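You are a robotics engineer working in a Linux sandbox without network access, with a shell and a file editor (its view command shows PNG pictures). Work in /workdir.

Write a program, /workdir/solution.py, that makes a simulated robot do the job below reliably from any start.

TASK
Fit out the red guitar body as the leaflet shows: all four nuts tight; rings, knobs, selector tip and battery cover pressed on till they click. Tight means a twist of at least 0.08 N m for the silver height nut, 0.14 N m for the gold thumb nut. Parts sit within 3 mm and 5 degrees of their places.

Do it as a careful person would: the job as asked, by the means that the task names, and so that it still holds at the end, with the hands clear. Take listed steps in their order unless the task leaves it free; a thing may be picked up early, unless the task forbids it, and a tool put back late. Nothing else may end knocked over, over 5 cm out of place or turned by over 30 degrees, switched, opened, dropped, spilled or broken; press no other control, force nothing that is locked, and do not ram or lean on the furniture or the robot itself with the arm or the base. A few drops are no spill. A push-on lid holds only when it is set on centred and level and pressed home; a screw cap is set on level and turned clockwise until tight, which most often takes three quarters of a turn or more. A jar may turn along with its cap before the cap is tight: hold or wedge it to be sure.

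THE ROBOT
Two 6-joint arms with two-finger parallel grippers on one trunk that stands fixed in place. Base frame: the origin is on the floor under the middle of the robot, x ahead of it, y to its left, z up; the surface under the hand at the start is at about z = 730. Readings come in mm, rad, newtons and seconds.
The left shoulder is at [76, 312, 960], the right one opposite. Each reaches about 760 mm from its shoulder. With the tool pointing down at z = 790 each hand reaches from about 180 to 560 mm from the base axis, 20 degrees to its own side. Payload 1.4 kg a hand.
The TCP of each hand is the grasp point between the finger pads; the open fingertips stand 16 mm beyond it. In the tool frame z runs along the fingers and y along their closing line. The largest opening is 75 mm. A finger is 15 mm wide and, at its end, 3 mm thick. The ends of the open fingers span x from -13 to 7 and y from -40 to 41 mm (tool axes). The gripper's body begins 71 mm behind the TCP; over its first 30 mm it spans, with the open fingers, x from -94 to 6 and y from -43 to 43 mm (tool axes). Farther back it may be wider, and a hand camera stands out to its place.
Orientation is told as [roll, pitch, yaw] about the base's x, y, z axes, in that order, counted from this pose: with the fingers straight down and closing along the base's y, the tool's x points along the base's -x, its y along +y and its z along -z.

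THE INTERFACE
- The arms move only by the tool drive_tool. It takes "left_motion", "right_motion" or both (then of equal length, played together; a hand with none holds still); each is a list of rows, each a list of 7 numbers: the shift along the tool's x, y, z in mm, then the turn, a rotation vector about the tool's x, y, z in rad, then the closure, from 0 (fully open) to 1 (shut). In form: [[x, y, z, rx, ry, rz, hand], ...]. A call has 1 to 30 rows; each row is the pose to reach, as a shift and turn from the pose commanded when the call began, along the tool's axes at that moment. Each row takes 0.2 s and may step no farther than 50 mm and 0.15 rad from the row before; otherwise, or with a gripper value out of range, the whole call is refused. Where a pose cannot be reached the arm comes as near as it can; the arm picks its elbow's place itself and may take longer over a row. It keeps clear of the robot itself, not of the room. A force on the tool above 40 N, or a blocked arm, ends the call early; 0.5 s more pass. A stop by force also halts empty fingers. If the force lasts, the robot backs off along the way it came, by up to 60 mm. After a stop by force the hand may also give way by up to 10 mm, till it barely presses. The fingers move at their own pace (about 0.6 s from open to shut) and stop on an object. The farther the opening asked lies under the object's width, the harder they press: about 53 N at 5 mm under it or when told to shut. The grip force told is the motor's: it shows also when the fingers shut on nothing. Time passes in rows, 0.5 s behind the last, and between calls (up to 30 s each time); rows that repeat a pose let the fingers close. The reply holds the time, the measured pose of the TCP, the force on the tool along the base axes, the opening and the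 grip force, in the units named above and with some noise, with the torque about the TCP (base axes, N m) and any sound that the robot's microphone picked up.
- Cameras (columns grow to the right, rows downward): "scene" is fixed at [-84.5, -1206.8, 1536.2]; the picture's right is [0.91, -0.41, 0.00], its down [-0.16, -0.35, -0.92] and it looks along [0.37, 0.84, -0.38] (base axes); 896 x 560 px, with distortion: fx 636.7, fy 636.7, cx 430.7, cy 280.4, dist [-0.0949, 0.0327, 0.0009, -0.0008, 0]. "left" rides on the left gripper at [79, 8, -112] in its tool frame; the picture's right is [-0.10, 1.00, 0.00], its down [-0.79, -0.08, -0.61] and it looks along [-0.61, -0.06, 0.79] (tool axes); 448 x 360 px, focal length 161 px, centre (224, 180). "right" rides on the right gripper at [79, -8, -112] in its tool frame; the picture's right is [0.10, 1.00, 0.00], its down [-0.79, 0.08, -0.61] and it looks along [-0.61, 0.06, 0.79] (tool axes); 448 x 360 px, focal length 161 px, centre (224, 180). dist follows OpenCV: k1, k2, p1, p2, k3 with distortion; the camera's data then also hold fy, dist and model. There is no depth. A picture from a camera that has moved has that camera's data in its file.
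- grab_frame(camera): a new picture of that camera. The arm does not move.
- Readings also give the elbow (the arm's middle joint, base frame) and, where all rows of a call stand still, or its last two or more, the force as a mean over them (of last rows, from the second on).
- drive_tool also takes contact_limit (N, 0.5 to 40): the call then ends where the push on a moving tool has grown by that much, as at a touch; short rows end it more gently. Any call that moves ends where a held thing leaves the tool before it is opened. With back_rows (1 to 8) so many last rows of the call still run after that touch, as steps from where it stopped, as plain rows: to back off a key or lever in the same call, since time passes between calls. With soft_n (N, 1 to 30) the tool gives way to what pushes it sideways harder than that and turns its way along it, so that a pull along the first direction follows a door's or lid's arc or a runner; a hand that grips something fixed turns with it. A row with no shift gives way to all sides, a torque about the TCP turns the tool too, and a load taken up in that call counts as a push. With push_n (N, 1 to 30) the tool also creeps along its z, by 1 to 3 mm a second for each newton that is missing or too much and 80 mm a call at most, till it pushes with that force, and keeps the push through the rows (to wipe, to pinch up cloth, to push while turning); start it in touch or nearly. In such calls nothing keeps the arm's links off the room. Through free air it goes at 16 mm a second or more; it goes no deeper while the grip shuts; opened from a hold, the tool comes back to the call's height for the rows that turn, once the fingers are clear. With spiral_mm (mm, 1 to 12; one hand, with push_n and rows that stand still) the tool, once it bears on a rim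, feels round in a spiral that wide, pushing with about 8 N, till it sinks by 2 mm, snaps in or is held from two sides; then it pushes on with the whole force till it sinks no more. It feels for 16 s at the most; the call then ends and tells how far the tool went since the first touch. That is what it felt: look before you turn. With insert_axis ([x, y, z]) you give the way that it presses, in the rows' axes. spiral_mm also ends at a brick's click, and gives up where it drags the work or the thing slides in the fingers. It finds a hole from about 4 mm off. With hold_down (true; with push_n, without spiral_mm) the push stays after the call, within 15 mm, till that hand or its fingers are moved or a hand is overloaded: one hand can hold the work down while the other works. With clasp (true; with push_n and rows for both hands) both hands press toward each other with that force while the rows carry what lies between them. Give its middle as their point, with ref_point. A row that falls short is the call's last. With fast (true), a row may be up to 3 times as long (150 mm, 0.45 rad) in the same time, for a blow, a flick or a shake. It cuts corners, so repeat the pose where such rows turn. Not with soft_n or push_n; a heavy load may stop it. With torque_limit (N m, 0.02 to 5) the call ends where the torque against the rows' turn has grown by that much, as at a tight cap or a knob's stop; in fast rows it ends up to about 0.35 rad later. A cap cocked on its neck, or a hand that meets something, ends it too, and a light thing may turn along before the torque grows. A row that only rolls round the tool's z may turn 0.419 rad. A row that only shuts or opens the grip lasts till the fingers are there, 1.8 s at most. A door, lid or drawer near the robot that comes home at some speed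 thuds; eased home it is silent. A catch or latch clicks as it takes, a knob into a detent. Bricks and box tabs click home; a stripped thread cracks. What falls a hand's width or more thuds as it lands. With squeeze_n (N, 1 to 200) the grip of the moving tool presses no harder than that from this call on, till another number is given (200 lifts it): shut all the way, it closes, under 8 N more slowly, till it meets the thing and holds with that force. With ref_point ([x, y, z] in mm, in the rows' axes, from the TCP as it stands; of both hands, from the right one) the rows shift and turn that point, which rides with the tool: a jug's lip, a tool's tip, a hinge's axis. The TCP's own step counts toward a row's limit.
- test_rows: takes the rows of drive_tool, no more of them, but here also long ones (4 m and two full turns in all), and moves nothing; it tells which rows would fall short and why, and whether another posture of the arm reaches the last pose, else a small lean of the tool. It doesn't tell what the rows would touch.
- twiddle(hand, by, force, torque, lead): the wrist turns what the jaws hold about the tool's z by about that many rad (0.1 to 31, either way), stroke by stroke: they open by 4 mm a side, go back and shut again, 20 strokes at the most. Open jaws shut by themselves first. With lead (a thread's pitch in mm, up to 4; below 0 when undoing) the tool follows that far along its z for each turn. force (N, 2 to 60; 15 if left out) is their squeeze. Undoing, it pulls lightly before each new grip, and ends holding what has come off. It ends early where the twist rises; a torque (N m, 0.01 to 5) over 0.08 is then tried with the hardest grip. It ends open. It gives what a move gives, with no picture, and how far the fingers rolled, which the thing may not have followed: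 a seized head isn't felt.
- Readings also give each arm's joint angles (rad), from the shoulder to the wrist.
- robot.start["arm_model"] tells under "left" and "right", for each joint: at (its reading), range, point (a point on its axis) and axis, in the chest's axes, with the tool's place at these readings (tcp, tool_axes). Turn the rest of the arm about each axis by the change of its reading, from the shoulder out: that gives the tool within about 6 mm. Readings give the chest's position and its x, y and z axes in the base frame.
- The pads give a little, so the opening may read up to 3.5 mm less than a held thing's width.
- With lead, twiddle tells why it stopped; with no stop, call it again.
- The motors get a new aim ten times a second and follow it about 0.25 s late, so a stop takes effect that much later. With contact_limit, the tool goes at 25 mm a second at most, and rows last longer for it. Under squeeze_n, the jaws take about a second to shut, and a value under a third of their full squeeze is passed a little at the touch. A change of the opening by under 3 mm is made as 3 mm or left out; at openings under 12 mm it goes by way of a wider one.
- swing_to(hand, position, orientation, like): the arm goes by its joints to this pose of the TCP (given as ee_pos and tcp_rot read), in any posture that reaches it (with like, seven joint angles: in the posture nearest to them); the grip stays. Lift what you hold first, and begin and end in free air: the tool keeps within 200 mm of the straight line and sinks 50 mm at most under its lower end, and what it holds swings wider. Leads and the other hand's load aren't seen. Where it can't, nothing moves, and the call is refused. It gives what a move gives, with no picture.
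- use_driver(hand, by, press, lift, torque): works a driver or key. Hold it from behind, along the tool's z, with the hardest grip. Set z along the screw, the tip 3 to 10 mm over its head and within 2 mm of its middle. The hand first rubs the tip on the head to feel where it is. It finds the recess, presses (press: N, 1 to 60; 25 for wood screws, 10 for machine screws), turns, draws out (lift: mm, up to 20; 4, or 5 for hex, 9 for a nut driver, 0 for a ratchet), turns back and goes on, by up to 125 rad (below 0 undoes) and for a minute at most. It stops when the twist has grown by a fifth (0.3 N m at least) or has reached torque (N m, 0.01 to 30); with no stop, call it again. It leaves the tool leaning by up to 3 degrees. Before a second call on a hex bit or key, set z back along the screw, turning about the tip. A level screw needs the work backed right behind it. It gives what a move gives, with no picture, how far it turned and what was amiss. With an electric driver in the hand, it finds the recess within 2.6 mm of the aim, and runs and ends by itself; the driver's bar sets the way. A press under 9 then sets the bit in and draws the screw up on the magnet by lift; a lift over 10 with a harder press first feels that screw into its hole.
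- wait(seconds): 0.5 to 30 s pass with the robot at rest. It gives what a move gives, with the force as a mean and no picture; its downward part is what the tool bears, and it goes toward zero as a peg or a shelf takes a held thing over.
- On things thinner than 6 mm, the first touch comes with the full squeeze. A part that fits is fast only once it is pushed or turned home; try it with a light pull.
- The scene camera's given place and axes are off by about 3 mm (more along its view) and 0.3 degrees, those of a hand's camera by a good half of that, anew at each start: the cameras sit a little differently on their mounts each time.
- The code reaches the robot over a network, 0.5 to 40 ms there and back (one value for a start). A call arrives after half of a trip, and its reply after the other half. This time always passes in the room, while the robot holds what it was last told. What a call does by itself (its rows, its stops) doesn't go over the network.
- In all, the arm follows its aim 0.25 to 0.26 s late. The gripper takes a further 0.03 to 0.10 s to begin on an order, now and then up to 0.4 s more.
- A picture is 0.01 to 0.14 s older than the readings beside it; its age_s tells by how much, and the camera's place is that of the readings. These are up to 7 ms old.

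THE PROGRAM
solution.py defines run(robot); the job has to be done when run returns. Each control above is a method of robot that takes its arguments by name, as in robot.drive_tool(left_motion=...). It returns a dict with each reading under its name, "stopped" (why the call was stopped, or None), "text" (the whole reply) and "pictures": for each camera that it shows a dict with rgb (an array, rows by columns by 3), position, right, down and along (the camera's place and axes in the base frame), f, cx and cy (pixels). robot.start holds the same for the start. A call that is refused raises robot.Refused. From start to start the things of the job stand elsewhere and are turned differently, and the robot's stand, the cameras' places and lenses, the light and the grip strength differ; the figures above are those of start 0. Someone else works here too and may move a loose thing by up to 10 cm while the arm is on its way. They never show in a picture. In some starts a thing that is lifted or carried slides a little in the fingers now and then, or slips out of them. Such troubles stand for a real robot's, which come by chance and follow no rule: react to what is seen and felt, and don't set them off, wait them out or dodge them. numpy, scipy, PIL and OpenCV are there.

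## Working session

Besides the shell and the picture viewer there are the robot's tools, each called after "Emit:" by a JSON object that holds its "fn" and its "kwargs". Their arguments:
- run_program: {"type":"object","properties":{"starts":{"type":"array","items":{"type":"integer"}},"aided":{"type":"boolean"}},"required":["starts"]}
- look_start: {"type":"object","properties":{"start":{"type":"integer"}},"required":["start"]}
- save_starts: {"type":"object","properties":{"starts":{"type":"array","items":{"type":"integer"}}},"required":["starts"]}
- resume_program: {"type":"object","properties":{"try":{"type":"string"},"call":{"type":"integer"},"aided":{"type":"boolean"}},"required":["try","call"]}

Start 0 reads:
t: 0.0
left_ee_pos: [246.2, 483.2, 965.8]
left_tcp_rot: [0.01, 0.005, 0.01]
left_ft_force: [0.2, -0.4, 0.4]
left_wrist_torque: [0.05, 0.03, -0.02]
left_width: 75.0
left_finger_force: 0.1
left_joint angles: [-0.667, 0.084, 0.0, 1.796, 1.26, 1.581, -0.656]
left_elbow: [93.3, 325.9, 1222.8]
right_ee_pos: [277.5, -443.0, 966.5]
right_tcp_rot: [0.0, 0.014, -0.012]
right_ft_force: [0.5, -0.7, 0.3]
right_wrist_torque: [0.0, -0.01, 0.01]
right_width: 75.0
right_finger_force: 0.0
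right_joint angles: [-0.497, 0.112, 0.0, 1.765, 1.278, 1.578, -0.487]
right_elbow: [103.0, -324.1, 1222.1]
chest position: [-0.0, 0.1, 959.9]
chest axes: [[1.0, -0.0004, 0.0], [0.0004, 1.0, 0.0], [0.0, 0.0, 1.0]]
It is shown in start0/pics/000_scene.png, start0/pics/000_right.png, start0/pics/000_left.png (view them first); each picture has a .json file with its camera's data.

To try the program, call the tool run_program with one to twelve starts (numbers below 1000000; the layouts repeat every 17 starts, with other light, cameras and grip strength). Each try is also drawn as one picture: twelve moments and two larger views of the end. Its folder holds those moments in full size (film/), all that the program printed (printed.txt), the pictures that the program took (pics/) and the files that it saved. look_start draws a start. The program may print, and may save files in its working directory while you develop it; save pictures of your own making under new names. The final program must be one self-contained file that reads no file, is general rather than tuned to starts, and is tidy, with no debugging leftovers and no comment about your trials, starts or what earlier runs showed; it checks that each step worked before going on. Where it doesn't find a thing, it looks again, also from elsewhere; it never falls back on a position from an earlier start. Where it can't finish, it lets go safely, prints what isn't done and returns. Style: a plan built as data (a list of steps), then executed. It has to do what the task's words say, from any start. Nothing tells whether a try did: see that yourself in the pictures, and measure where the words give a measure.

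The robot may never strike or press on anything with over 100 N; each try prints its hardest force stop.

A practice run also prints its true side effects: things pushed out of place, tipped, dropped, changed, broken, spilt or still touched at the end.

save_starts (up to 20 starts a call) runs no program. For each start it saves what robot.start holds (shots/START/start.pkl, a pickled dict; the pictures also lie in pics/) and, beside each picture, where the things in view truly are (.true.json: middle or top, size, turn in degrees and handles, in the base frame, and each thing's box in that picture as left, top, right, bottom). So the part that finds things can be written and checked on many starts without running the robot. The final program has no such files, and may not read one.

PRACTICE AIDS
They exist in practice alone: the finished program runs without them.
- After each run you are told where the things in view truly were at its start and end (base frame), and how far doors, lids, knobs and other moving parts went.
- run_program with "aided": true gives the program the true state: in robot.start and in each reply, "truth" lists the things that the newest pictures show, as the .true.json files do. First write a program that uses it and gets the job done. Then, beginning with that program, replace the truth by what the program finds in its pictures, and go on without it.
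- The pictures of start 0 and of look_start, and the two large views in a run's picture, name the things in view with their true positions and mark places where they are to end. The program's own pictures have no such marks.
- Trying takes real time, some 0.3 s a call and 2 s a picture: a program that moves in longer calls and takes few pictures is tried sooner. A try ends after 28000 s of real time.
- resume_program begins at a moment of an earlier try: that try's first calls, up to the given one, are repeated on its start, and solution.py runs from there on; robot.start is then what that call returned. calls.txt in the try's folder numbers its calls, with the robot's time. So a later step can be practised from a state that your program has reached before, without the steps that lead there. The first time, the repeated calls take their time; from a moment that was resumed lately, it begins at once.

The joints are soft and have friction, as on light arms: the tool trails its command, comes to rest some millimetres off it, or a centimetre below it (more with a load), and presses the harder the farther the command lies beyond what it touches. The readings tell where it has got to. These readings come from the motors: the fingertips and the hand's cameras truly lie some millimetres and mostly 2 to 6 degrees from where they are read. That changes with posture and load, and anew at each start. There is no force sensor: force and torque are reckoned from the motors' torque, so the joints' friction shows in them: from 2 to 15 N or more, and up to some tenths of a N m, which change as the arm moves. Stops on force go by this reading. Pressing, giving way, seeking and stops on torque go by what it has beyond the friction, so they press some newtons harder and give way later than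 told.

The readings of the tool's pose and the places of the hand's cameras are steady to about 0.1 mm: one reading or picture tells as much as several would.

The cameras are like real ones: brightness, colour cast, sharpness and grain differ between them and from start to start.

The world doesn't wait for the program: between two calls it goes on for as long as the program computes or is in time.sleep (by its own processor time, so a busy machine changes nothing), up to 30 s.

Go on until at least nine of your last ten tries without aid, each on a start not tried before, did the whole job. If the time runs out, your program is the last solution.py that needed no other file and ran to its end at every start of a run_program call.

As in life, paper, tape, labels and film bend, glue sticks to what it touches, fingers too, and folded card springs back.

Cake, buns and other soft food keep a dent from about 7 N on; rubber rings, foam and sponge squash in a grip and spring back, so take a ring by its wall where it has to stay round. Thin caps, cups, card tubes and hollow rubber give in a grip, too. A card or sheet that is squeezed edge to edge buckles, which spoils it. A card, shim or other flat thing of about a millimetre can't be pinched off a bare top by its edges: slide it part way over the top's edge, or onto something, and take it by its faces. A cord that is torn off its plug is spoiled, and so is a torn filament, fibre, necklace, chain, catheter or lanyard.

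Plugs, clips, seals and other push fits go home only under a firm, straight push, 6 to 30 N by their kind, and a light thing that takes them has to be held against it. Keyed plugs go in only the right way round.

```bash
cd /workdir; ls -laR . | head -50; nproc; free -g; python3 -c "import cv2, numpy, scipy; print(cv2.__version__, numpy.__version__, scipy.__version__)"; pip list 2>/dev/null
```

```text
.:
total 16
drwxr-xr-x  4 agent agent 4096 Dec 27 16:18 .
drwxr-xr-x 22 root  root  4096 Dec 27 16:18 ..
drwxr-xr-x  2 agent agent 4096 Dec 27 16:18 pics
drwxr-xr-x  3 agent agent 4096 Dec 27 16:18 start0

./pics:
total 8
drwxr-xr-x 2 agent agent 4096 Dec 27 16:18 .
drwxr-xr-x 4 agent agent 4096 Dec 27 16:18 ..

./start0:
total 12
drwxr-xr-x 3 agent agent 4096 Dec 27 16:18 .
drwxr-xr-x 4 agent agent 4096 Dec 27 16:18 ..
drwxr-xr-x 2 agent agent 4096 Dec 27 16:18 pics

./start0/pics:
total 1220
drwxr-xr-x 2 agent agent   4096 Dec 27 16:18 .
drwxr-xr-x 3 agent agent   4096 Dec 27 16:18 ..
-rw-r--r-- 1 agent agent    197 Jan  1  1970 000_left.json
-rw-r--r-- 1 agent agent 237619 Jan  1  1970 000_left.png
-rw-r--r-- 1 agent agent    192 Jan  1  1970 000_right.json
-rw-r--r-- 1 agent agent 231575 Jan  1  1970 000_right.png
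-rw-r--r-- 1 agent agent    276 Jan  1  1970 000_scene.json
-rw-r--r-- 1 agent agent 752315 Jan  1  1970 000_scene.png
2
               total        used        free      shared  buff/cache   available
Mem:               3           0           3           0           0           3
Swap:              0           0           0
4.12.0 2.3.5 1.16.1
```

View /workdir/start0/pics/000_scene.png

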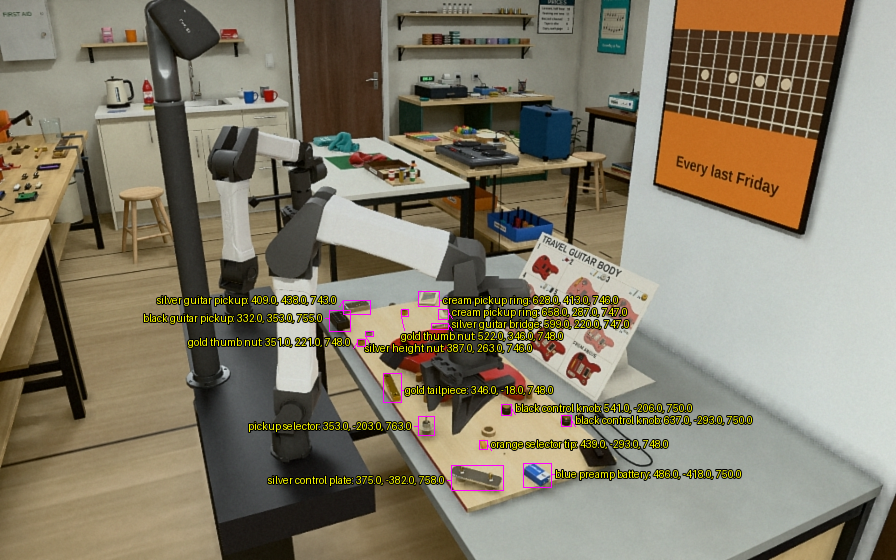

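View /workdir/start0/pics/000_right.png

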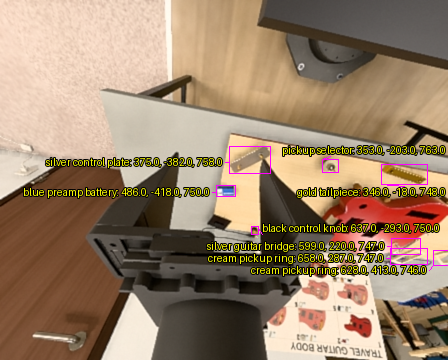

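View /workdir/start0/pics/000_left.png

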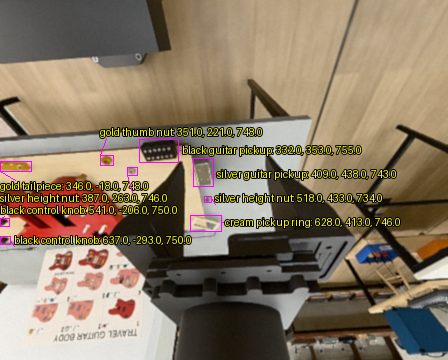

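Emit:
{"fn": "save_starts", "kwargs": {"starts": [0,1,2,3,4,5,6,7,8,9,10,11,12,13,14,15,16]}}

```text
shots/0: start.pkl, pics/000_scene.true.json, pics/000_right.true.json, pics/000_left.true.json
shots/1: start.pkl, pics/000_scene.true.json, pics/000_right.true.json, pics/000_left.true.json
shots/2: start.pkl, pics/000_scene.true.json, pics/000_right.true.json, pics/000_left.true.json
shots/3: start.pkl, pics/000_scene.true.json, pics/000_right.true.json, pics/000_left.true.json
shots/4: start.pkl, pics/000_scene.true.json, pics/000_right.true.json, pics/000_left.true.json
shots/5: start.pkl, pics/000_scene.true.json, pics/000_right.true.json, pics/000_left.true.json
shots/6: start.pkl, pics/000_scene.true.json, pics/000_right.true.json, pics/000_left.true.json
shots/7: start.pkl, pics/000_scene.true.json, pics/000_right.true.json, pics/000_left.true.json
shots/8: start.pkl, pics/000_scene.true.json, pics/000_right.true.json, pics/000_left.true.json
shots/9: start.pkl, pics/000_scene.true.json, pics/000_right.true.json, pics/000_left.true.json
shots/10: start.pkl, pics/000_scene.true.json, pics/000_right.true.json, pics/000_left.true.json
shots/11: start.pkl, pics/000_scene.true.json, pics/000_right.true.json, pics/000_left.true.json
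shots/12: start.pkl, pics/000_scene.true.json, pics/000_right.true.json, pics/000_left.true.json
shots/13: start.pkl, pics/000_scene.true.json, pics/000_right.true.json, pics/000_left.true.json
shots/14: start.pkl, pics/000_scene.true.json, pics/000_right.true.json, pics/000_left.true.json
shots/15: start.pkl, pics/000_scene.true.json, pics/000_right.true.json, pics/000_left.true.json
shots/16: start.pkl, pics/000_scene.true.json, pics/000_right.true.json, pics/000_left.true.json
```

```bash
cd /workdir; cat start0/pics/*.json; python3 -V; python3 -c "
import pkgutil
print(sorted(m.name for m in pkgutil.iter_modules() if not m.name.startswith('_')))"; which gcc g++ cc
```

```text
{"position": [167.0, 489.2, 1078.5], "right": [0.0881, 0.9961, 0.0085], "down": [0.7916, -0.0752, 0.6064], "along": [0.6046, -0.0467, -0.7952], "f": 161.4, "cx": 224.0, "cy": 180.0, "age_s": 0.051}{"position": [201.8, -449.1, 1079.4], "right": [-0.0849, 0.9963, 0.0], "down": [0.7965, 0.0679, 0.6009], "along": [0.5987, 0.051, -0.7993], "f": 161.4, "cx": 224.0, "cy": 180.0, "age_s": 0.04}{"position": [-84.5, -1206.8, 1536.2], "right": [0.9142, -0.4053, 0.0], "down": [-0.1557, -0.3513, -0.9232], "along": [0.3742, 0.844, -0.3842], "f": 636.7, "cx": 430.7, "cy": 280.4, "fy": 636.7, "dist": [-0.0949, 0.0327, 0.0009, -0.0008, 0], "model": "radial", "age_s": 0.074}Python 3.13.15
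['OpenGL', 'PIL', 'abc', 'absl', 'antigravity', 'argparse', 'array', 'ast', 'asyncio', 'base64', 'bdb', 'binascii', 'bisect', 'bz2', 'cProfile', 'calendar', 'cmath', 'cmd', 'code', 'codecs', 'codeop', 'collections', 'colorsys', 'compileall', 'concurrent', 'configparser', 'contextlib', 'contextvars', 'copy', 'copyreg', 'csv', 'ctypes', 'curses', 'cv2', 'dataclasses', 'datetime', 'dbm', 'decimal', 'difflib', 'dis', 'doctest', 'email', 'encodings', 'ensurepip', 'enum', 'etils', 'fcntl', 'filecmp', 'fileinput', 'fnmatch', 'fractions', 'fsspec', 'ftplib', 'functools', 'genericpath', 'getopt', 'getpass', 'gettext', 'glfw', 'glob', 'graphlib', 'grp', 'gzip', 'hashlib', 'heapq', 'hmac', 'html', 'http', 'idlelib', 'imaplib', 'importlib', 'importlib_resources', 'inspect', 'io', 'ipaddress', 'json', 'keyword', 'linecache', 'locale', 'logging', 'lzma', 'mailbox', 'math', 'mimetypes', 'mmap', 'modulefinder', 'mujoco', 'multiprocessing', 'netrc', 'ntpath', 'nturl2path', 'numbers', 'numpy', 'opcode', 'operator', 'optparse', 'os', 'pathlib', 'pdb', 'pickle', 'pickletools', 'pkgutil', 'platform', 'plistlib', 'poplib', 'posixpath', 'pprint', 'profile', 'pstats', 'pty', 'py_compile', 'pyclbr', 'pydoc', 'pydoc_data', 'pyexpat', 'queue', 'quopri', 'random', 're', 'readline', 'reprlib', 'resource', 'rlcompleter', 'robot_link', 'runpy', 'sched', 'scipy', 'secrets', 'select', 'selectors', 'shelve', 'shlex', 'shutil', 'signal', 'site', 'smtplib', 'socket', 'socketserver', 'sqlite3', 'sre_compile', 'sre_constants', 'sre_parse', 'ssl', 'stat', 'statistics', 'string', 'stringprep', 'struct', 'subprocess', 'symtable', 'sysconfig', 'syslog', 'tabnanny', 'tarfile', 'tempfile', 'termios', 'test', 'textwrap', 'this', 'threading', 'timeit', 'tkinter', 'token', 'tokenize', 'tomllib', 'trace', 'traceback',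 'tracemalloc', 'tty', 'turtle', 'turtledemo', 'types', 'typing', 'typing_extensions', 'unicodedata', 'unittest', 'urllib', 'uuid', 'venv', 'warnings', 'wave', 'weakref', 'webbrowser', 'wsgiref', 'xml', 'xmlrpc', 'xxlimited', 'xxlimited_35', 'xxsubtype', 'zipapp', 'zipfile', 'zipimport', 'zipp', 'zlib', 'zoneinfo']which: no gcc in (/usr/local/sbin:/usr/local/bin:/usr/sbin:/usr/bin:/sbin:/bin)
which: no g++ in (/usr/local/sbin:/usr/local/bin:/usr/sbin:/usr/bin:/sbin:/bin)
which: no cc in (/usr/local/sbin:/usr/local/bin:/usr/sbin:/usr/bin:/sbin:/bin)
```

```bash
cd /workdir; ls -R shots/0; cat shots/0/pics/000_scene.true.json; echo; python3 -c "
import pickle
d=pickle.load(open('shots/0/start.pkl','rb'))
for k,v in d.items():
    if k!='pictures': print(k, v)
    else:
        for c,p in v.items(): print(c, {a:(b if a!='rgb' else b.shape) for a,b in p.items()})
"
```

```text
shots/0:
pics
start.pkl

shots/0/pics:
000_left.json
000_left.png
000_left.true.json
000_right.json
000_right.png
000_right.true.json
000_scene.json
000_scene.png
000_scene.true.json
{"time_s": 0.0, "things": [{"name": "black guitar pickup", "centre": [332.0, 353.0, 755.0], "size": [38.0, 70.0, 26.0], "yaw": -177.0, "tilt": 0, "foot_top_z": [742.0, 768.0], "box": [329, 310, 350, 331]}, {"name": "silver guitar pickup", "centre": [409.0, 438.0, 743.0], "size": [38.0, 70.0, 26.0], "yaw": 92.0, "tilt": 0, "foot_top_z": [730.0, 756.0], "box": [343, 300, 370, 314]}, {"name": "silver guitar bridge", "centre": [599.0, 220.0, 747.0], "size": [14.0, 92.0, 10.0], "yaw": -90.0, "tilt": 0, "foot_top_z": [742.0, 752.0], "box": [431, 323, 448, 329]}, {"name": "gold tailpiece", "centre": [346.0, -18.0, 748.0], "size": [18.0, 102.0, 13.0], "yaw": -7.0, "tilt": 0, "foot_top_z": [742.0, 755.0], "box": [383, 373, 401, 402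]}, {"name": "silver control plate", "centre": [375.0, -382.0, 758.0], "size": [92.0, 30.0, 33.0], "yaw": 134.0, "tilt": 0, "foot_top_z": [742.0, 775.0], "box": [451, 465, 503, 490]}, {"name": "pickup selector", "centre": [353.0, -203.0, 763.0], "size": [32.0, 32.0, 42.0], "yaw": -30.0, "tilt": 0, "foot_top_z": [742.0, 784.0], "box": [418, 416, 434, 435]}, {"name": "blue preamp battery", "centre": [486.0, -418.0, 750.0], "size": [48.0, 26.0, 17.0], "yaw": -76.0, "tilt": 0, "foot_top_z": [742.0, 759.0], "box": [523, 463, 551, 487]}, {"name": "cream pickup ring", "centre": [628.0, 413.0, 746.0], "size": [52.0, 92.0, 8.0], "yaw": 149.0, "tilt": 0, "foot_top_z": [742.0, 750.0], "box": [418, 291, 439, 306]}, {"name": "cream pickup ring", "centre": [658.0, 287.0, 747.0], "size": [52.0, 92.0, 8.0], "yaw": 76.0, "tilt": 1, "foot_top_z": [742.0, 751.0], "box": [438, 309, 448, 319]}, {"name": "silver height nut", "centre": [518.0, 433.0, 734.0], "size": [20.0, 20.0, 8.0], "yaw": 175.0, "tilt": 0, "foot_top_z": [730.0, 738.0]}, {"name": "gold thumb nut", "centre": [522.0, 346.0, 748.0], "size": [21.0, 21.0, 12.0], "yaw": -32.0, "tilt": 0, "foot_top_z": [742.0, 754.0], "box": [401, 309, 408, 316]}, {"name": "silver height nut", "centre": [387.0, 263.0, 746.0], "size": [20.0, 20.0, 8.0], "yaw": -177.0, "tilt": 0, "foot_top_z": [742.0, 750.0], "box": [365, 331, 373, 336]}, {"name": "gold thumb nut", "centre": [351.0, 221.0, 748.0], "size": [21.0, 21.0, 12.0], "yaw": 82.0, "tilt": 0, "foot_top_z": [742.0, 754.0], "box": [357, 339, 365, 346]}, {"name": "black control knob", "centre": [541.0, -206.0, 750.0], "size": [21.0, 21.0, 17.0], "yaw": 105.0, "tilt": 0, "foot_top_z": [742.0, 759.0], "box": [501, 404, 511, 415]}, {"name": "black control knob", "centre": [637.0, -293.0, 750.0], "size":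 [21.0, 21.0, 17.0], "yaw": -141.0, "tilt": 0, "foot_top_z": [742.0, 759.0], "box": [561, 415, 571, 426]}, {"name": "orange selector tip", "centre": [439.0, -293.0, 748.0], "size": [12.0, 12.0, 19.0], "yaw": 162.0, "tilt": 89, "foot_top_z": [740.0, 757.0], "box": [479, 440, 487, 449]}]}
stopped None
text t: 0.0
left_ee_pos: [246.2, 483.2, 965.8]
left_tcp_rot: [0.01, 0.005, 0.01]
left_ft_force: [0.2, -0.4, 0.4]
left_wrist_torque: [0.05, 0.03, -0.02]
left_width: 75.0
left_finger_force: 0.1
left_joint angles: [-0.667, 0.084, 0.0, 1.796, 1.26, 1.581, -0.656]
left_elbow: [93.3, 325.9, 1222.8]
right_ee_pos: [277.5, -443.0, 966.5]
right_tcp_rot: [0.0, 0.014, -0.012]
right_ft_force: [0.5, -0.7, 0.3]
right_wrist_torque: [0.0, -0.01, 0.01]
right_width: 75.0
right_finger_force: 0.0
right_joint angles: [-0.497, 0.112, 0.0, 1.765, 1.278, 1.578, -0.487]
right_elbow: [103.0, -324.1, 1222.1]
chest position: [-0.0, 0.1, 959.9]
chest axes: [[1.0, -0.0004, 0.0], [0.0004, 1.0, 0.0], [0.0, 0.0, 1.0]]
t 0.0
left_ee_pos [246.2, 483.2, 965.8]
left_tcp_rot [0.01, 0.005, 0.01]
left_ft_force [0.2, -0.4, 0.4]
left_wrist_torque [0.05, 0.03, -0.02]
left_width 75.0
left_finger_force 0.1
left_joint angles [-0.667, 0.084, 0.0, 1.796, 1.26, 1.581, -0.656]
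left_elbow [93.3, 325.9, 1222.8]
right_ee_pos [277.5, -443.0, 966.5]
right_tcp_rot [0.0, 0.014, -0.012]
right_ft_force [0.5, -0.7, 0.3]
right_wrist_torque [0.0, -0.01, 0.01]
right_width 75.0
right_finger_force 0.0
right_joint angles [-0.497, 0.112, 0.0, 1.765, 1.278, 1.578, -0.487]
right_elbow [103.0, -324.1, 1222.1]
chest position [-0.0, 0.1, 959.9]
chest axes [[1.0, -0.0004, 0.0], [0.0004, 1.0, 0.0], [0.0, 0.0, 1.0]]
scene {'position': array([  -84.5, -1206.8,  1536.2]), 'right': array([ 0.9142, -0.4053,  0.    ]), 'down': array([-0.1557, -0.3513, -0.9232]), 'along': array([ 0.3742,  0.844 , -0.3842]), 'f': 636.7, 'cx': 430.7, 'cy': 280.4, 'fy': 636.7, 'dist': array([-0.0949,  0.0327,  0.0009, -0.0008,  0.    ]), 'model': 'radial', 'age_s': 0.074, 'rgb': (560, 896, 3)}
right {'position': array([ 201.8, -449.1, 1079.4]), 'right': array([-0.0849,  0.9963,  0.    ]), 'down': array([0.7965, 0.0679, 0.6009]), 'along': array([ 0.5987,  0.051 , -0.7993]), 'f': 161.4, 'cx': 224.0, 'cy': 180.0, 'age_s': 0.04, 'rgb': (360, 448, 3)}
left {'position': array([ 167. ,  489.2, 1078.5]), 'right': array([0.0881, 0.9961, 0.0085]), 'down': array([ 0.7916, -0.0752,  0.6064]), 'along': array([ 0.6046, -0.0467, -0.7952]), 'f': 161.4, 'cx': 224.0, 'cy': 180.0, 'age_s': 0.051, 'rgb': (360, 448, 3)}
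arm_model {'left': {'at': [-0.66724, 0.08378, 0.0, 1.79559, 1.25995, 1.58179, -0.65694], 'range': [[-2.58309, 3.01942], [-1.53589, 2.05949], [0.0, 0.0], [0.03491, 3.05433], [-1.53589, 1.53589], [0.03491, 3.10669], [-2.05949, 2.05949]], 'point': [[60.0, 300.0, -40.9], [75.7, 312.4, 0.0], [75.7, 312.4, 0.0], [93.1, 326.0, 263.1], [290.8, 481.8, 245.8], [321.9, 506.3, 171.9], [290.7, 482.2, 136.5]], 'axis': [[0.0, 0.0, -1.0], [-0.6188, 0.7855, 0.0], [0.0, 0.0, 0.0], [-0.6188, 0.7855, 0.0], [-0.6188, 0.7855, 0.0], [0.7855, 0.6188, 0.0022], [0.0051, -0.01, 0.9999]], 'slides': [False, False, False, False, False, False, False], 'tcp': [246.0, 483.1, 5.7], 'tool_axes': [[-0.9999, -0.0103, 0.005], [-0.0103, 0.9999, 0.01], [-0.0051, 0.01, -0.9999]]}, 'right': {'at': [-0.49794, 0.1117, 0.0, 1.76366, 1.27793, 1.57778, -0.48625], 'range': [[-2.58309, 3.01942], [-1.53589, 2.05949], [0.0, 0.0], [0.03491, 3.05433], [-1.53589, 1.53589], [0.03491, 3.10669], [-2.05949, 2.05949]], 'point': [[60.0, -300.0, -40.9], [77.6, -309.5, 0.0], [77.6, -309.5, 0.0], [103.4, -323.6, 262.4], [324.6, -443.8, 246.1], [358.5, -462.3, 171.7], [323.3, -443.5, 136.8]], 'axis': [[0.0, 0.0, 1.0], [0.4777, 0.8785, 0.0], [0.0, 0.0, 0.0], [0.4777, 0.8785, 0.0], [0.4777, 0.8785, 0.0], [-0.8785, 0.4776, 0.0117], [-0.0136, -0.0006, -0.9999]], 'slides': [False, False, False, False, False, False, False], 'tcp': [277.6, -443.0, 6.4], 'tool_axes': [[-0.9998, 0.0117, 0.0136], [0.0117, 0.9999, -0.0007], [-0.0136, -0.0006, -0.9999]]}}
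```

Emit:
{"fn": "look_start", "kwargs": {"start": 1}}

```text
t: 0.0
left_ee_pos: [250.7, 479.0, 1012.7]
left_tcp_rot: [0.005, 0.002, 0.012]
left_ft_force: [0.3, 0.9, -0.2]
left_wrist_torque: [0.01, -0.02, -0.01]
left_width: 75.2
left_finger_force: 0.1
left_joint angles: [-0.651, 0.093, 0.0, 1.599, 1.449, 1.576, -0.639]
left_elbow: [96.0, 327.0, 1223.1]
right_ee_pos: [273.4, -445.1, 994.6]
right_tcp_rot: [-0.005, 0.01, -0.012]
right_ft_force: [-0.9, -1.1, 0.3]
right_wrist_torque: [0.01, 0.0, -0.01]
right_width: 75.2
right_finger_force: 0.1
right_joint angles: [-0.508, 0.096, 0.0, 1.669, 1.382, 1.581, -0.496]
right_elbow: [99.2, -322.0, 1223.1]
chest position: [-0.1, 0.1, 960.1]
chest axes: [[1.0, -0.0004, 0.0], [0.0004, 1.0, 0.0], [0.0, 0.0, 1.0]]
pictures: runs/002_start1/pics/000_scene.png, runs/002_start1/pics/000_right.png, runs/002_start1/pics/000_left.png
```

```bash
cd /workdir; mkdir -p tmp; cat > tools.py <<'E'
import cv2, numpy as np, json, pickle, glob
def montage(files, cols, out, scale=1.0, crop=None):
    ims=[]
    for f in files:
        im=cv2.imread(f) if isinstance(f,str) else f
        if crop: im=im[crop[1]:crop[3],crop[0]:crop[2]]
        if scale!=1: im=cv2.resize(im,None,fx=scale,fy=scale,interpolation=cv2.INTER_CUBIC if scale>1 else cv2.INTER_AREA)
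        ims.append(im)
    h=max(i.shape[0] for i in ims); w=max(i.shape[1] for i in ims)
    rows=(len(ims)+cols-1)//cols
    M=np.zeros((rows*h,cols*w,3),np.uint8)
    for k,i in enumerate(ims):
        r,c=divmod(k,cols); M[r*h:r*h+i.shape[0],c*w:c*w+i.shape[1]]=i
    cv2.imwrite(out,M)
E
python3 -c "
from tools import *
montage(['shots/0/pics/000_scene.png'],1,'tmp/a.png',4,(310,220,680,520))
montage(['shots/%d/pics/000_scene.png'%i for i in range(1,10)],3,'tmp/b.png',0.7)
"
```

```text
(no output)
```

View /workdir/tmp/a.png

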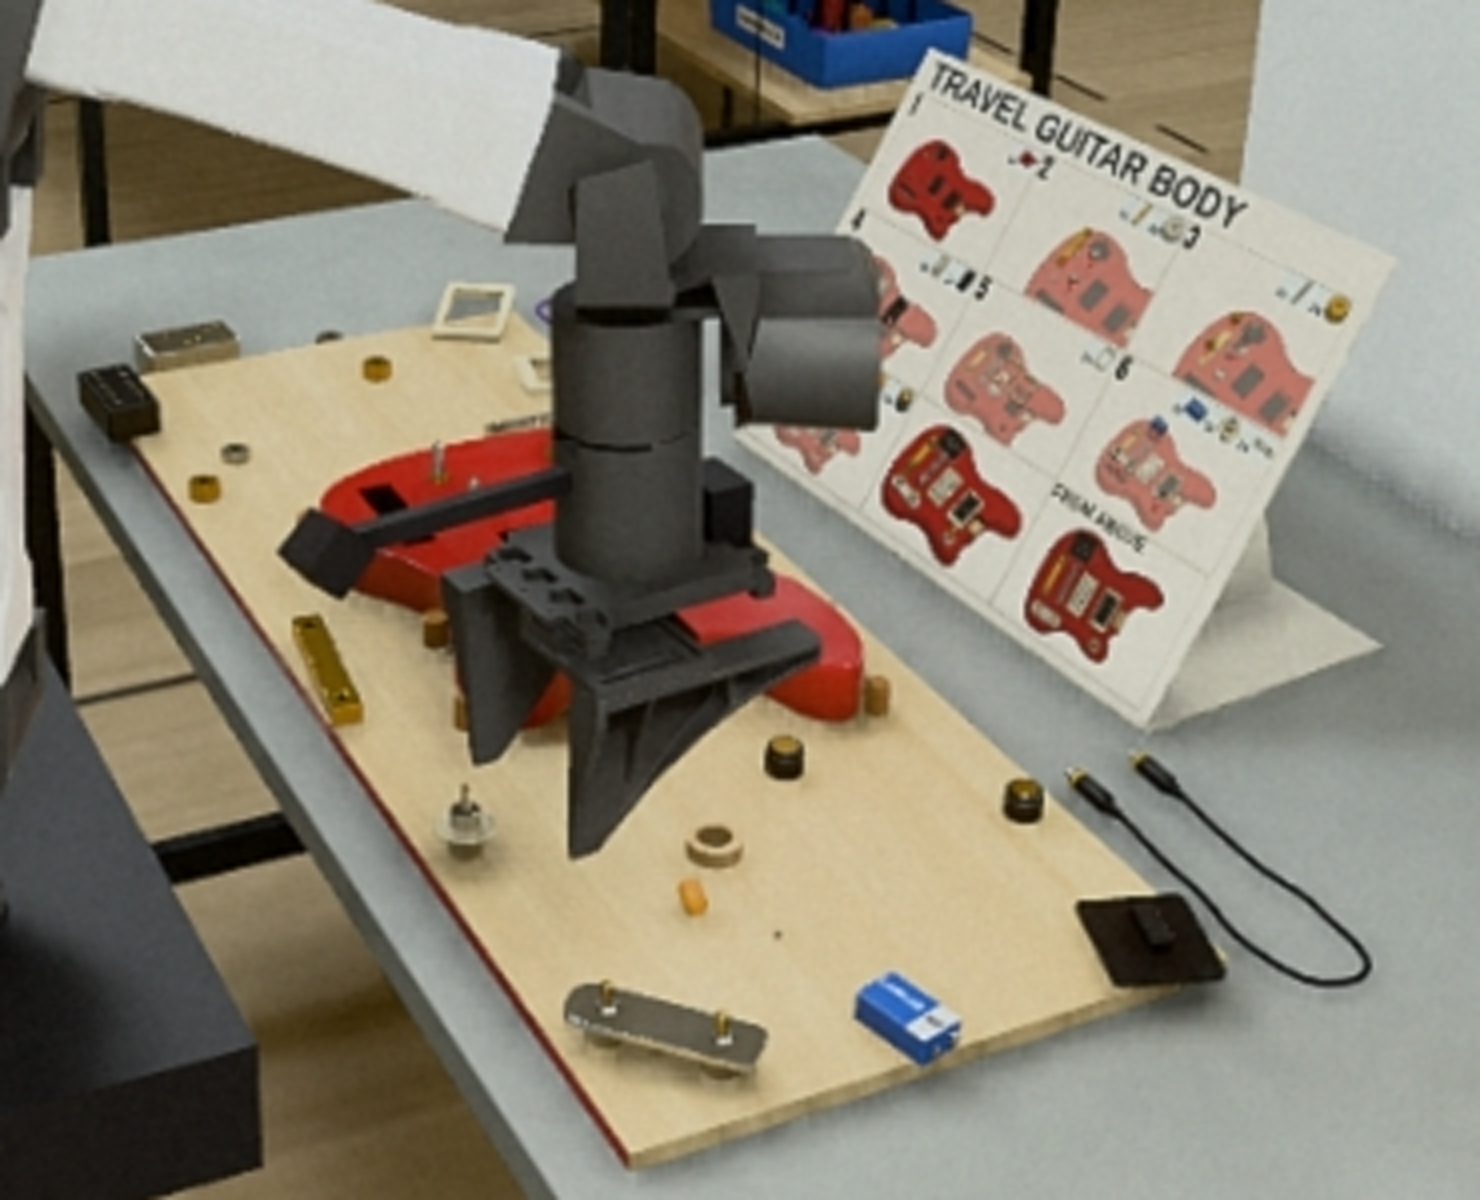

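View /workdir/tmp/b.png

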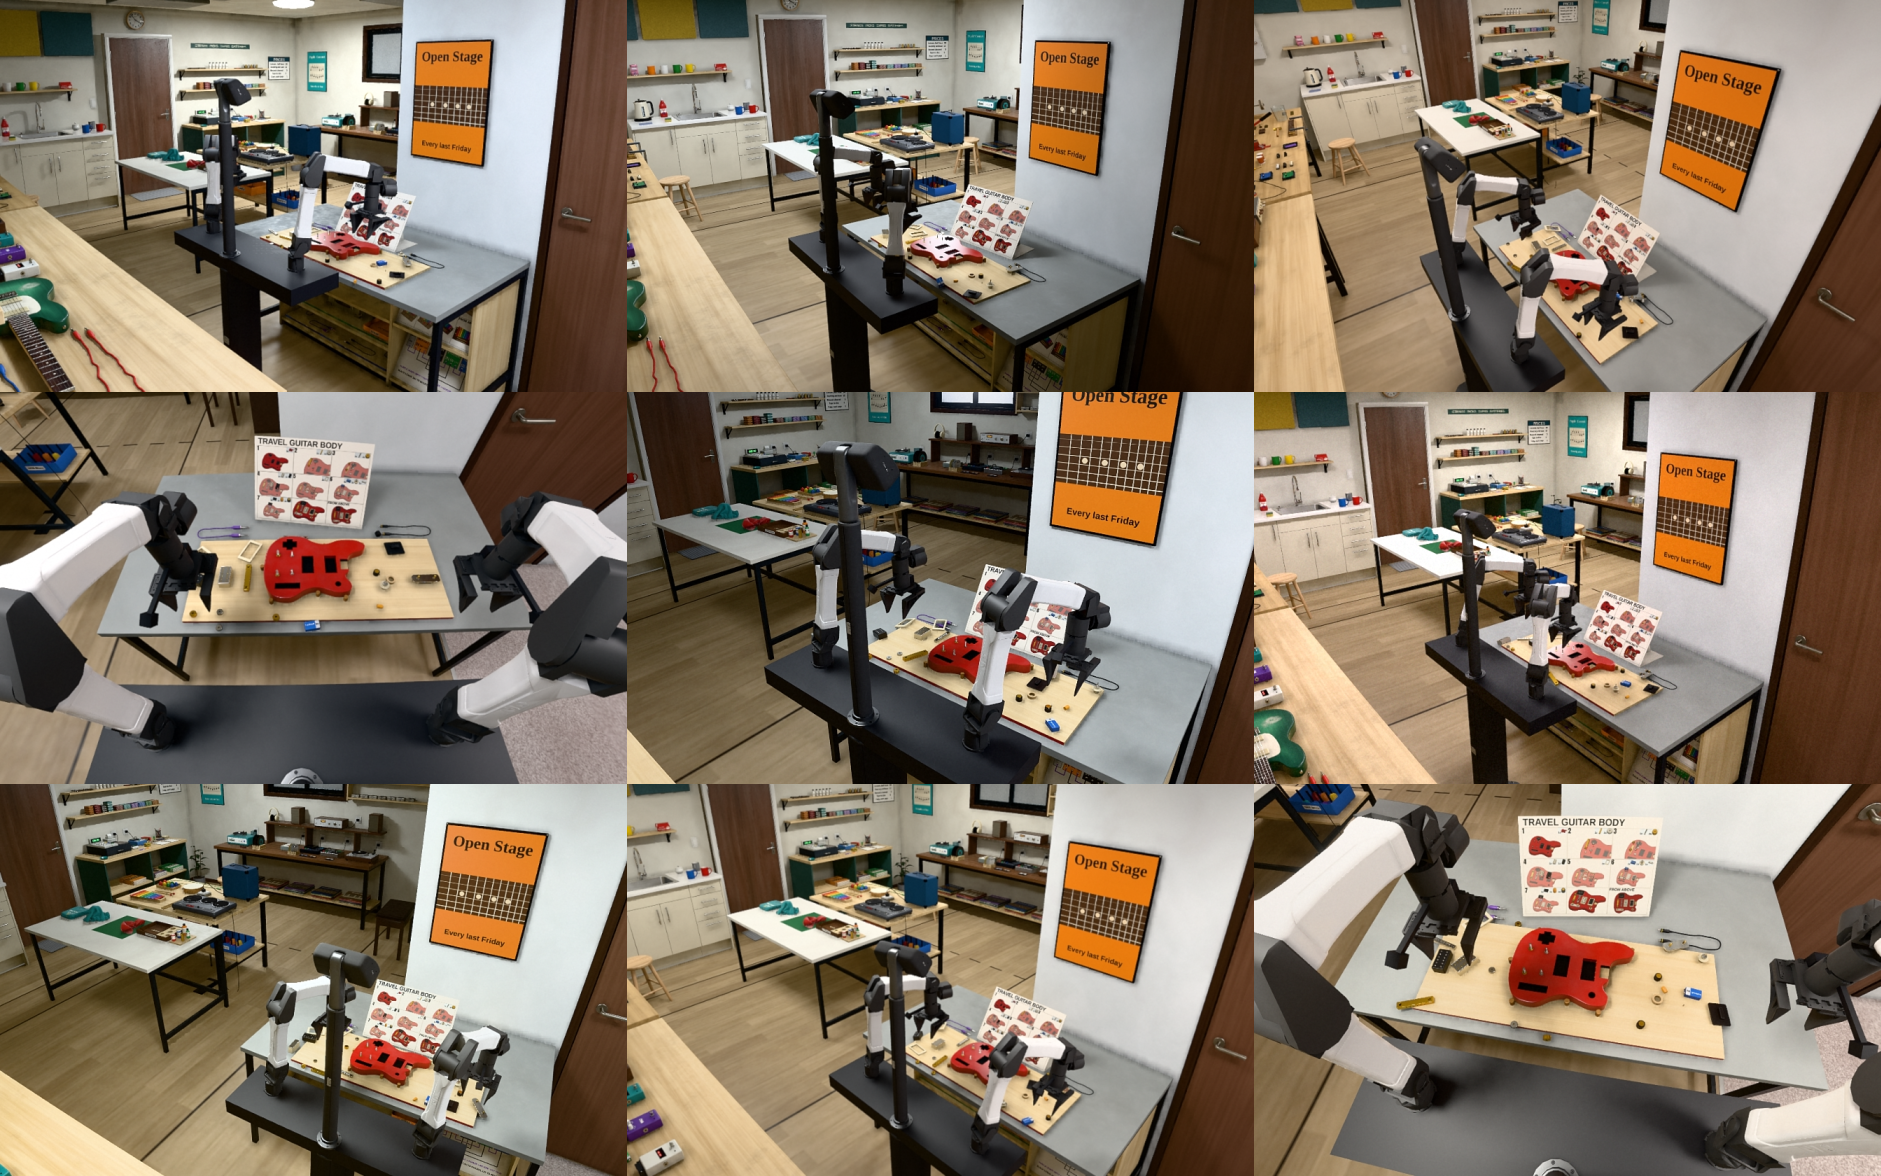

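```bash
cd /workdir; python3 -c "
from tools import *
montage(['shots/9/pics/000_scene.png'],1,'tmp/a.png',3.2,(190,30,720,420))
montage(['shots/%d/pics/000_scene.png'%i for i in range(10,17)],3,'tmp/b.png',0.7)
import json
for i in range(17):
    j=json.load(open('shots/%d/pics/000_scene.json'%i)); print(i,j['position'],j['along'],j['f'],j.get('dist'))
    j=json.load(open('shots/%d/pics/000_left.json'%i)); print('   ',j['f'],j['cx'],j['cy'],j.get('dist'),end='')
    j=json.load(open('shots/%d/pics/000_right.json'%i)); print('   ',j['f'],j['cx'],j['cy'],j.get('dist'))
"
```

```text
0 [-84.5, -1206.8, 1536.2] [0.3742, 0.844, -0.3842] 636.7 [-0.0949, 0.0327, 0.0009, -0.0008, 0]
    161.4 224.0 180.0 None    161.4 224.0 180.0 None
1 [-1114.9, -1657.3, 1617.6] [0.6464, 0.7205, -0.2512] 712.2 [-0.0949, 0.0327, 0.0009, -0.0008, 0]
    161.4 224.0 180.0 None    161.4 224.0 180.0 None
2 [-801.9, -1718.5, 1768.9] [0.5559, 0.7737, -0.3038] 712.2 [-0.0949, 0.0327, 0.0009, -0.0008, 0]
    161.4 224.0 180.0 None    161.4 224.0 180.0 None
3 [-273.7, -988.5, 1981.8] [0.4899, 0.6975, -0.5229] 502.3 [-0.0949, 0.0327, 0.0009, -0.0008, 0]
    161.4 224.0 180.0 None    161.4 224.0 180.0 None
4 [23.1, -0.9, 1492.1] [0.5329, -0.0074, -0.8461] 389.5 [-0.0949, 0.0327, 0.0009, -0.0008, 0]
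    161.4 224.0 180.0 None    161.4 224.0 180.0 None
5 [-729.6, -785.4, 1686.8] [0.7114, 0.5785, -0.399] 666.3 [-0.0949, 0.0327, 0.0009, -0.0008, 0]
    161.4 224.0 180.0 None    161.4 224.0 180.0 None
6 [-1008.0, -1698.4, 1966.4] [0.6015, 0.7222, -0.3415] 712.2 [-0.0949, 0.0327, 0.0009, -0.0008, 0]
    161.4 224.0 180.0 None    161.4 224.0 180.0 None
7 [-996.9, -428.4, 2075.1] [0.7553, 0.4412, -0.4846] 619.2 [-0.0949, 0.0327, 0.0009, -0.0008, 0]
    161.4 224.0 180.0 None    161.4 224.0 180.0 None
8 [-900.7, -973.5, 2129.4] [0.6379, 0.6181, -0.4593] 647.8 [-0.0949, 0.0327, 0.0009, -0.0008, 0]
    161.4 224.0 180.0 None    161.4 224.0 180.0 None
9 [19.2, 11.4, 1489.1] [0.4873, 0.0851, -0.8691] 426.7 [-0.0949, 0.0327, 0.0009, -0.0008, 0]
    161.4 224.0 180.0 None    161.4 224.0 180.0 None
10 [6.3, -1165.8, 2172.4] [0.3192, 0.7379, -0.5946] 431.7 [-0.0949, 0.0327, 0.0009, -0.0008, 0]
    161.4 224.0 180.0 None    161.4 224.0 180.0 None
11 [-338.8, -572.8, 1969.3] [0.6222, 0.5015, -0.6011] 408.5 [-0.0949, 0.0327, 0.0009, -0.0008, 0]
    161.4 224.0 180.0 None    161.4 224.0 180.0 None
12 [-344.6, -656.1, 1480.2] [0.6526, 0.6074, -0.4529] 513.5 [-0.0949, 0.0327, 0.0009, -0.0008, 0]
    161.4 224.0 180.0 None    161.4 224.0 180.0 None
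13 [-446.2, -769.5, 2231.8] [0.5288, 0.6119, -0.5882] 456.7 [-0.0949, 0.0327, 0.0009, -0.0008, 0]
    161.4 224.0 180.0 None    161.4 224.0 180.0 None
14 [-641.5, -877.5, 1855.0] [0.6469, 0.5928, -0.4797] 548.8 [-0.0949, 0.0327, 0.0009, -0.0008, 0]
    161.4 224.0 180.0 None    161.4 224.0 180.0 None
15 [-1203.8, -962.5, 1624.4] [0.7612, 0.5816, -0.2869] 712.2 [-0.0949, 0.0327, 0.0009, -0.0008, 0]
    161.4 224.0 180.0 None    161.4 224.0 180.0 None
16 [14.5, -12.4, 1484.9] [0.4276, -0.0883, -0.8996] 507.8 [-0.0949, 0.0327, 0.0009, -0.0008, 0]
    161.4 224.0 180.0 None    161.4 224.0 180.0 None
```

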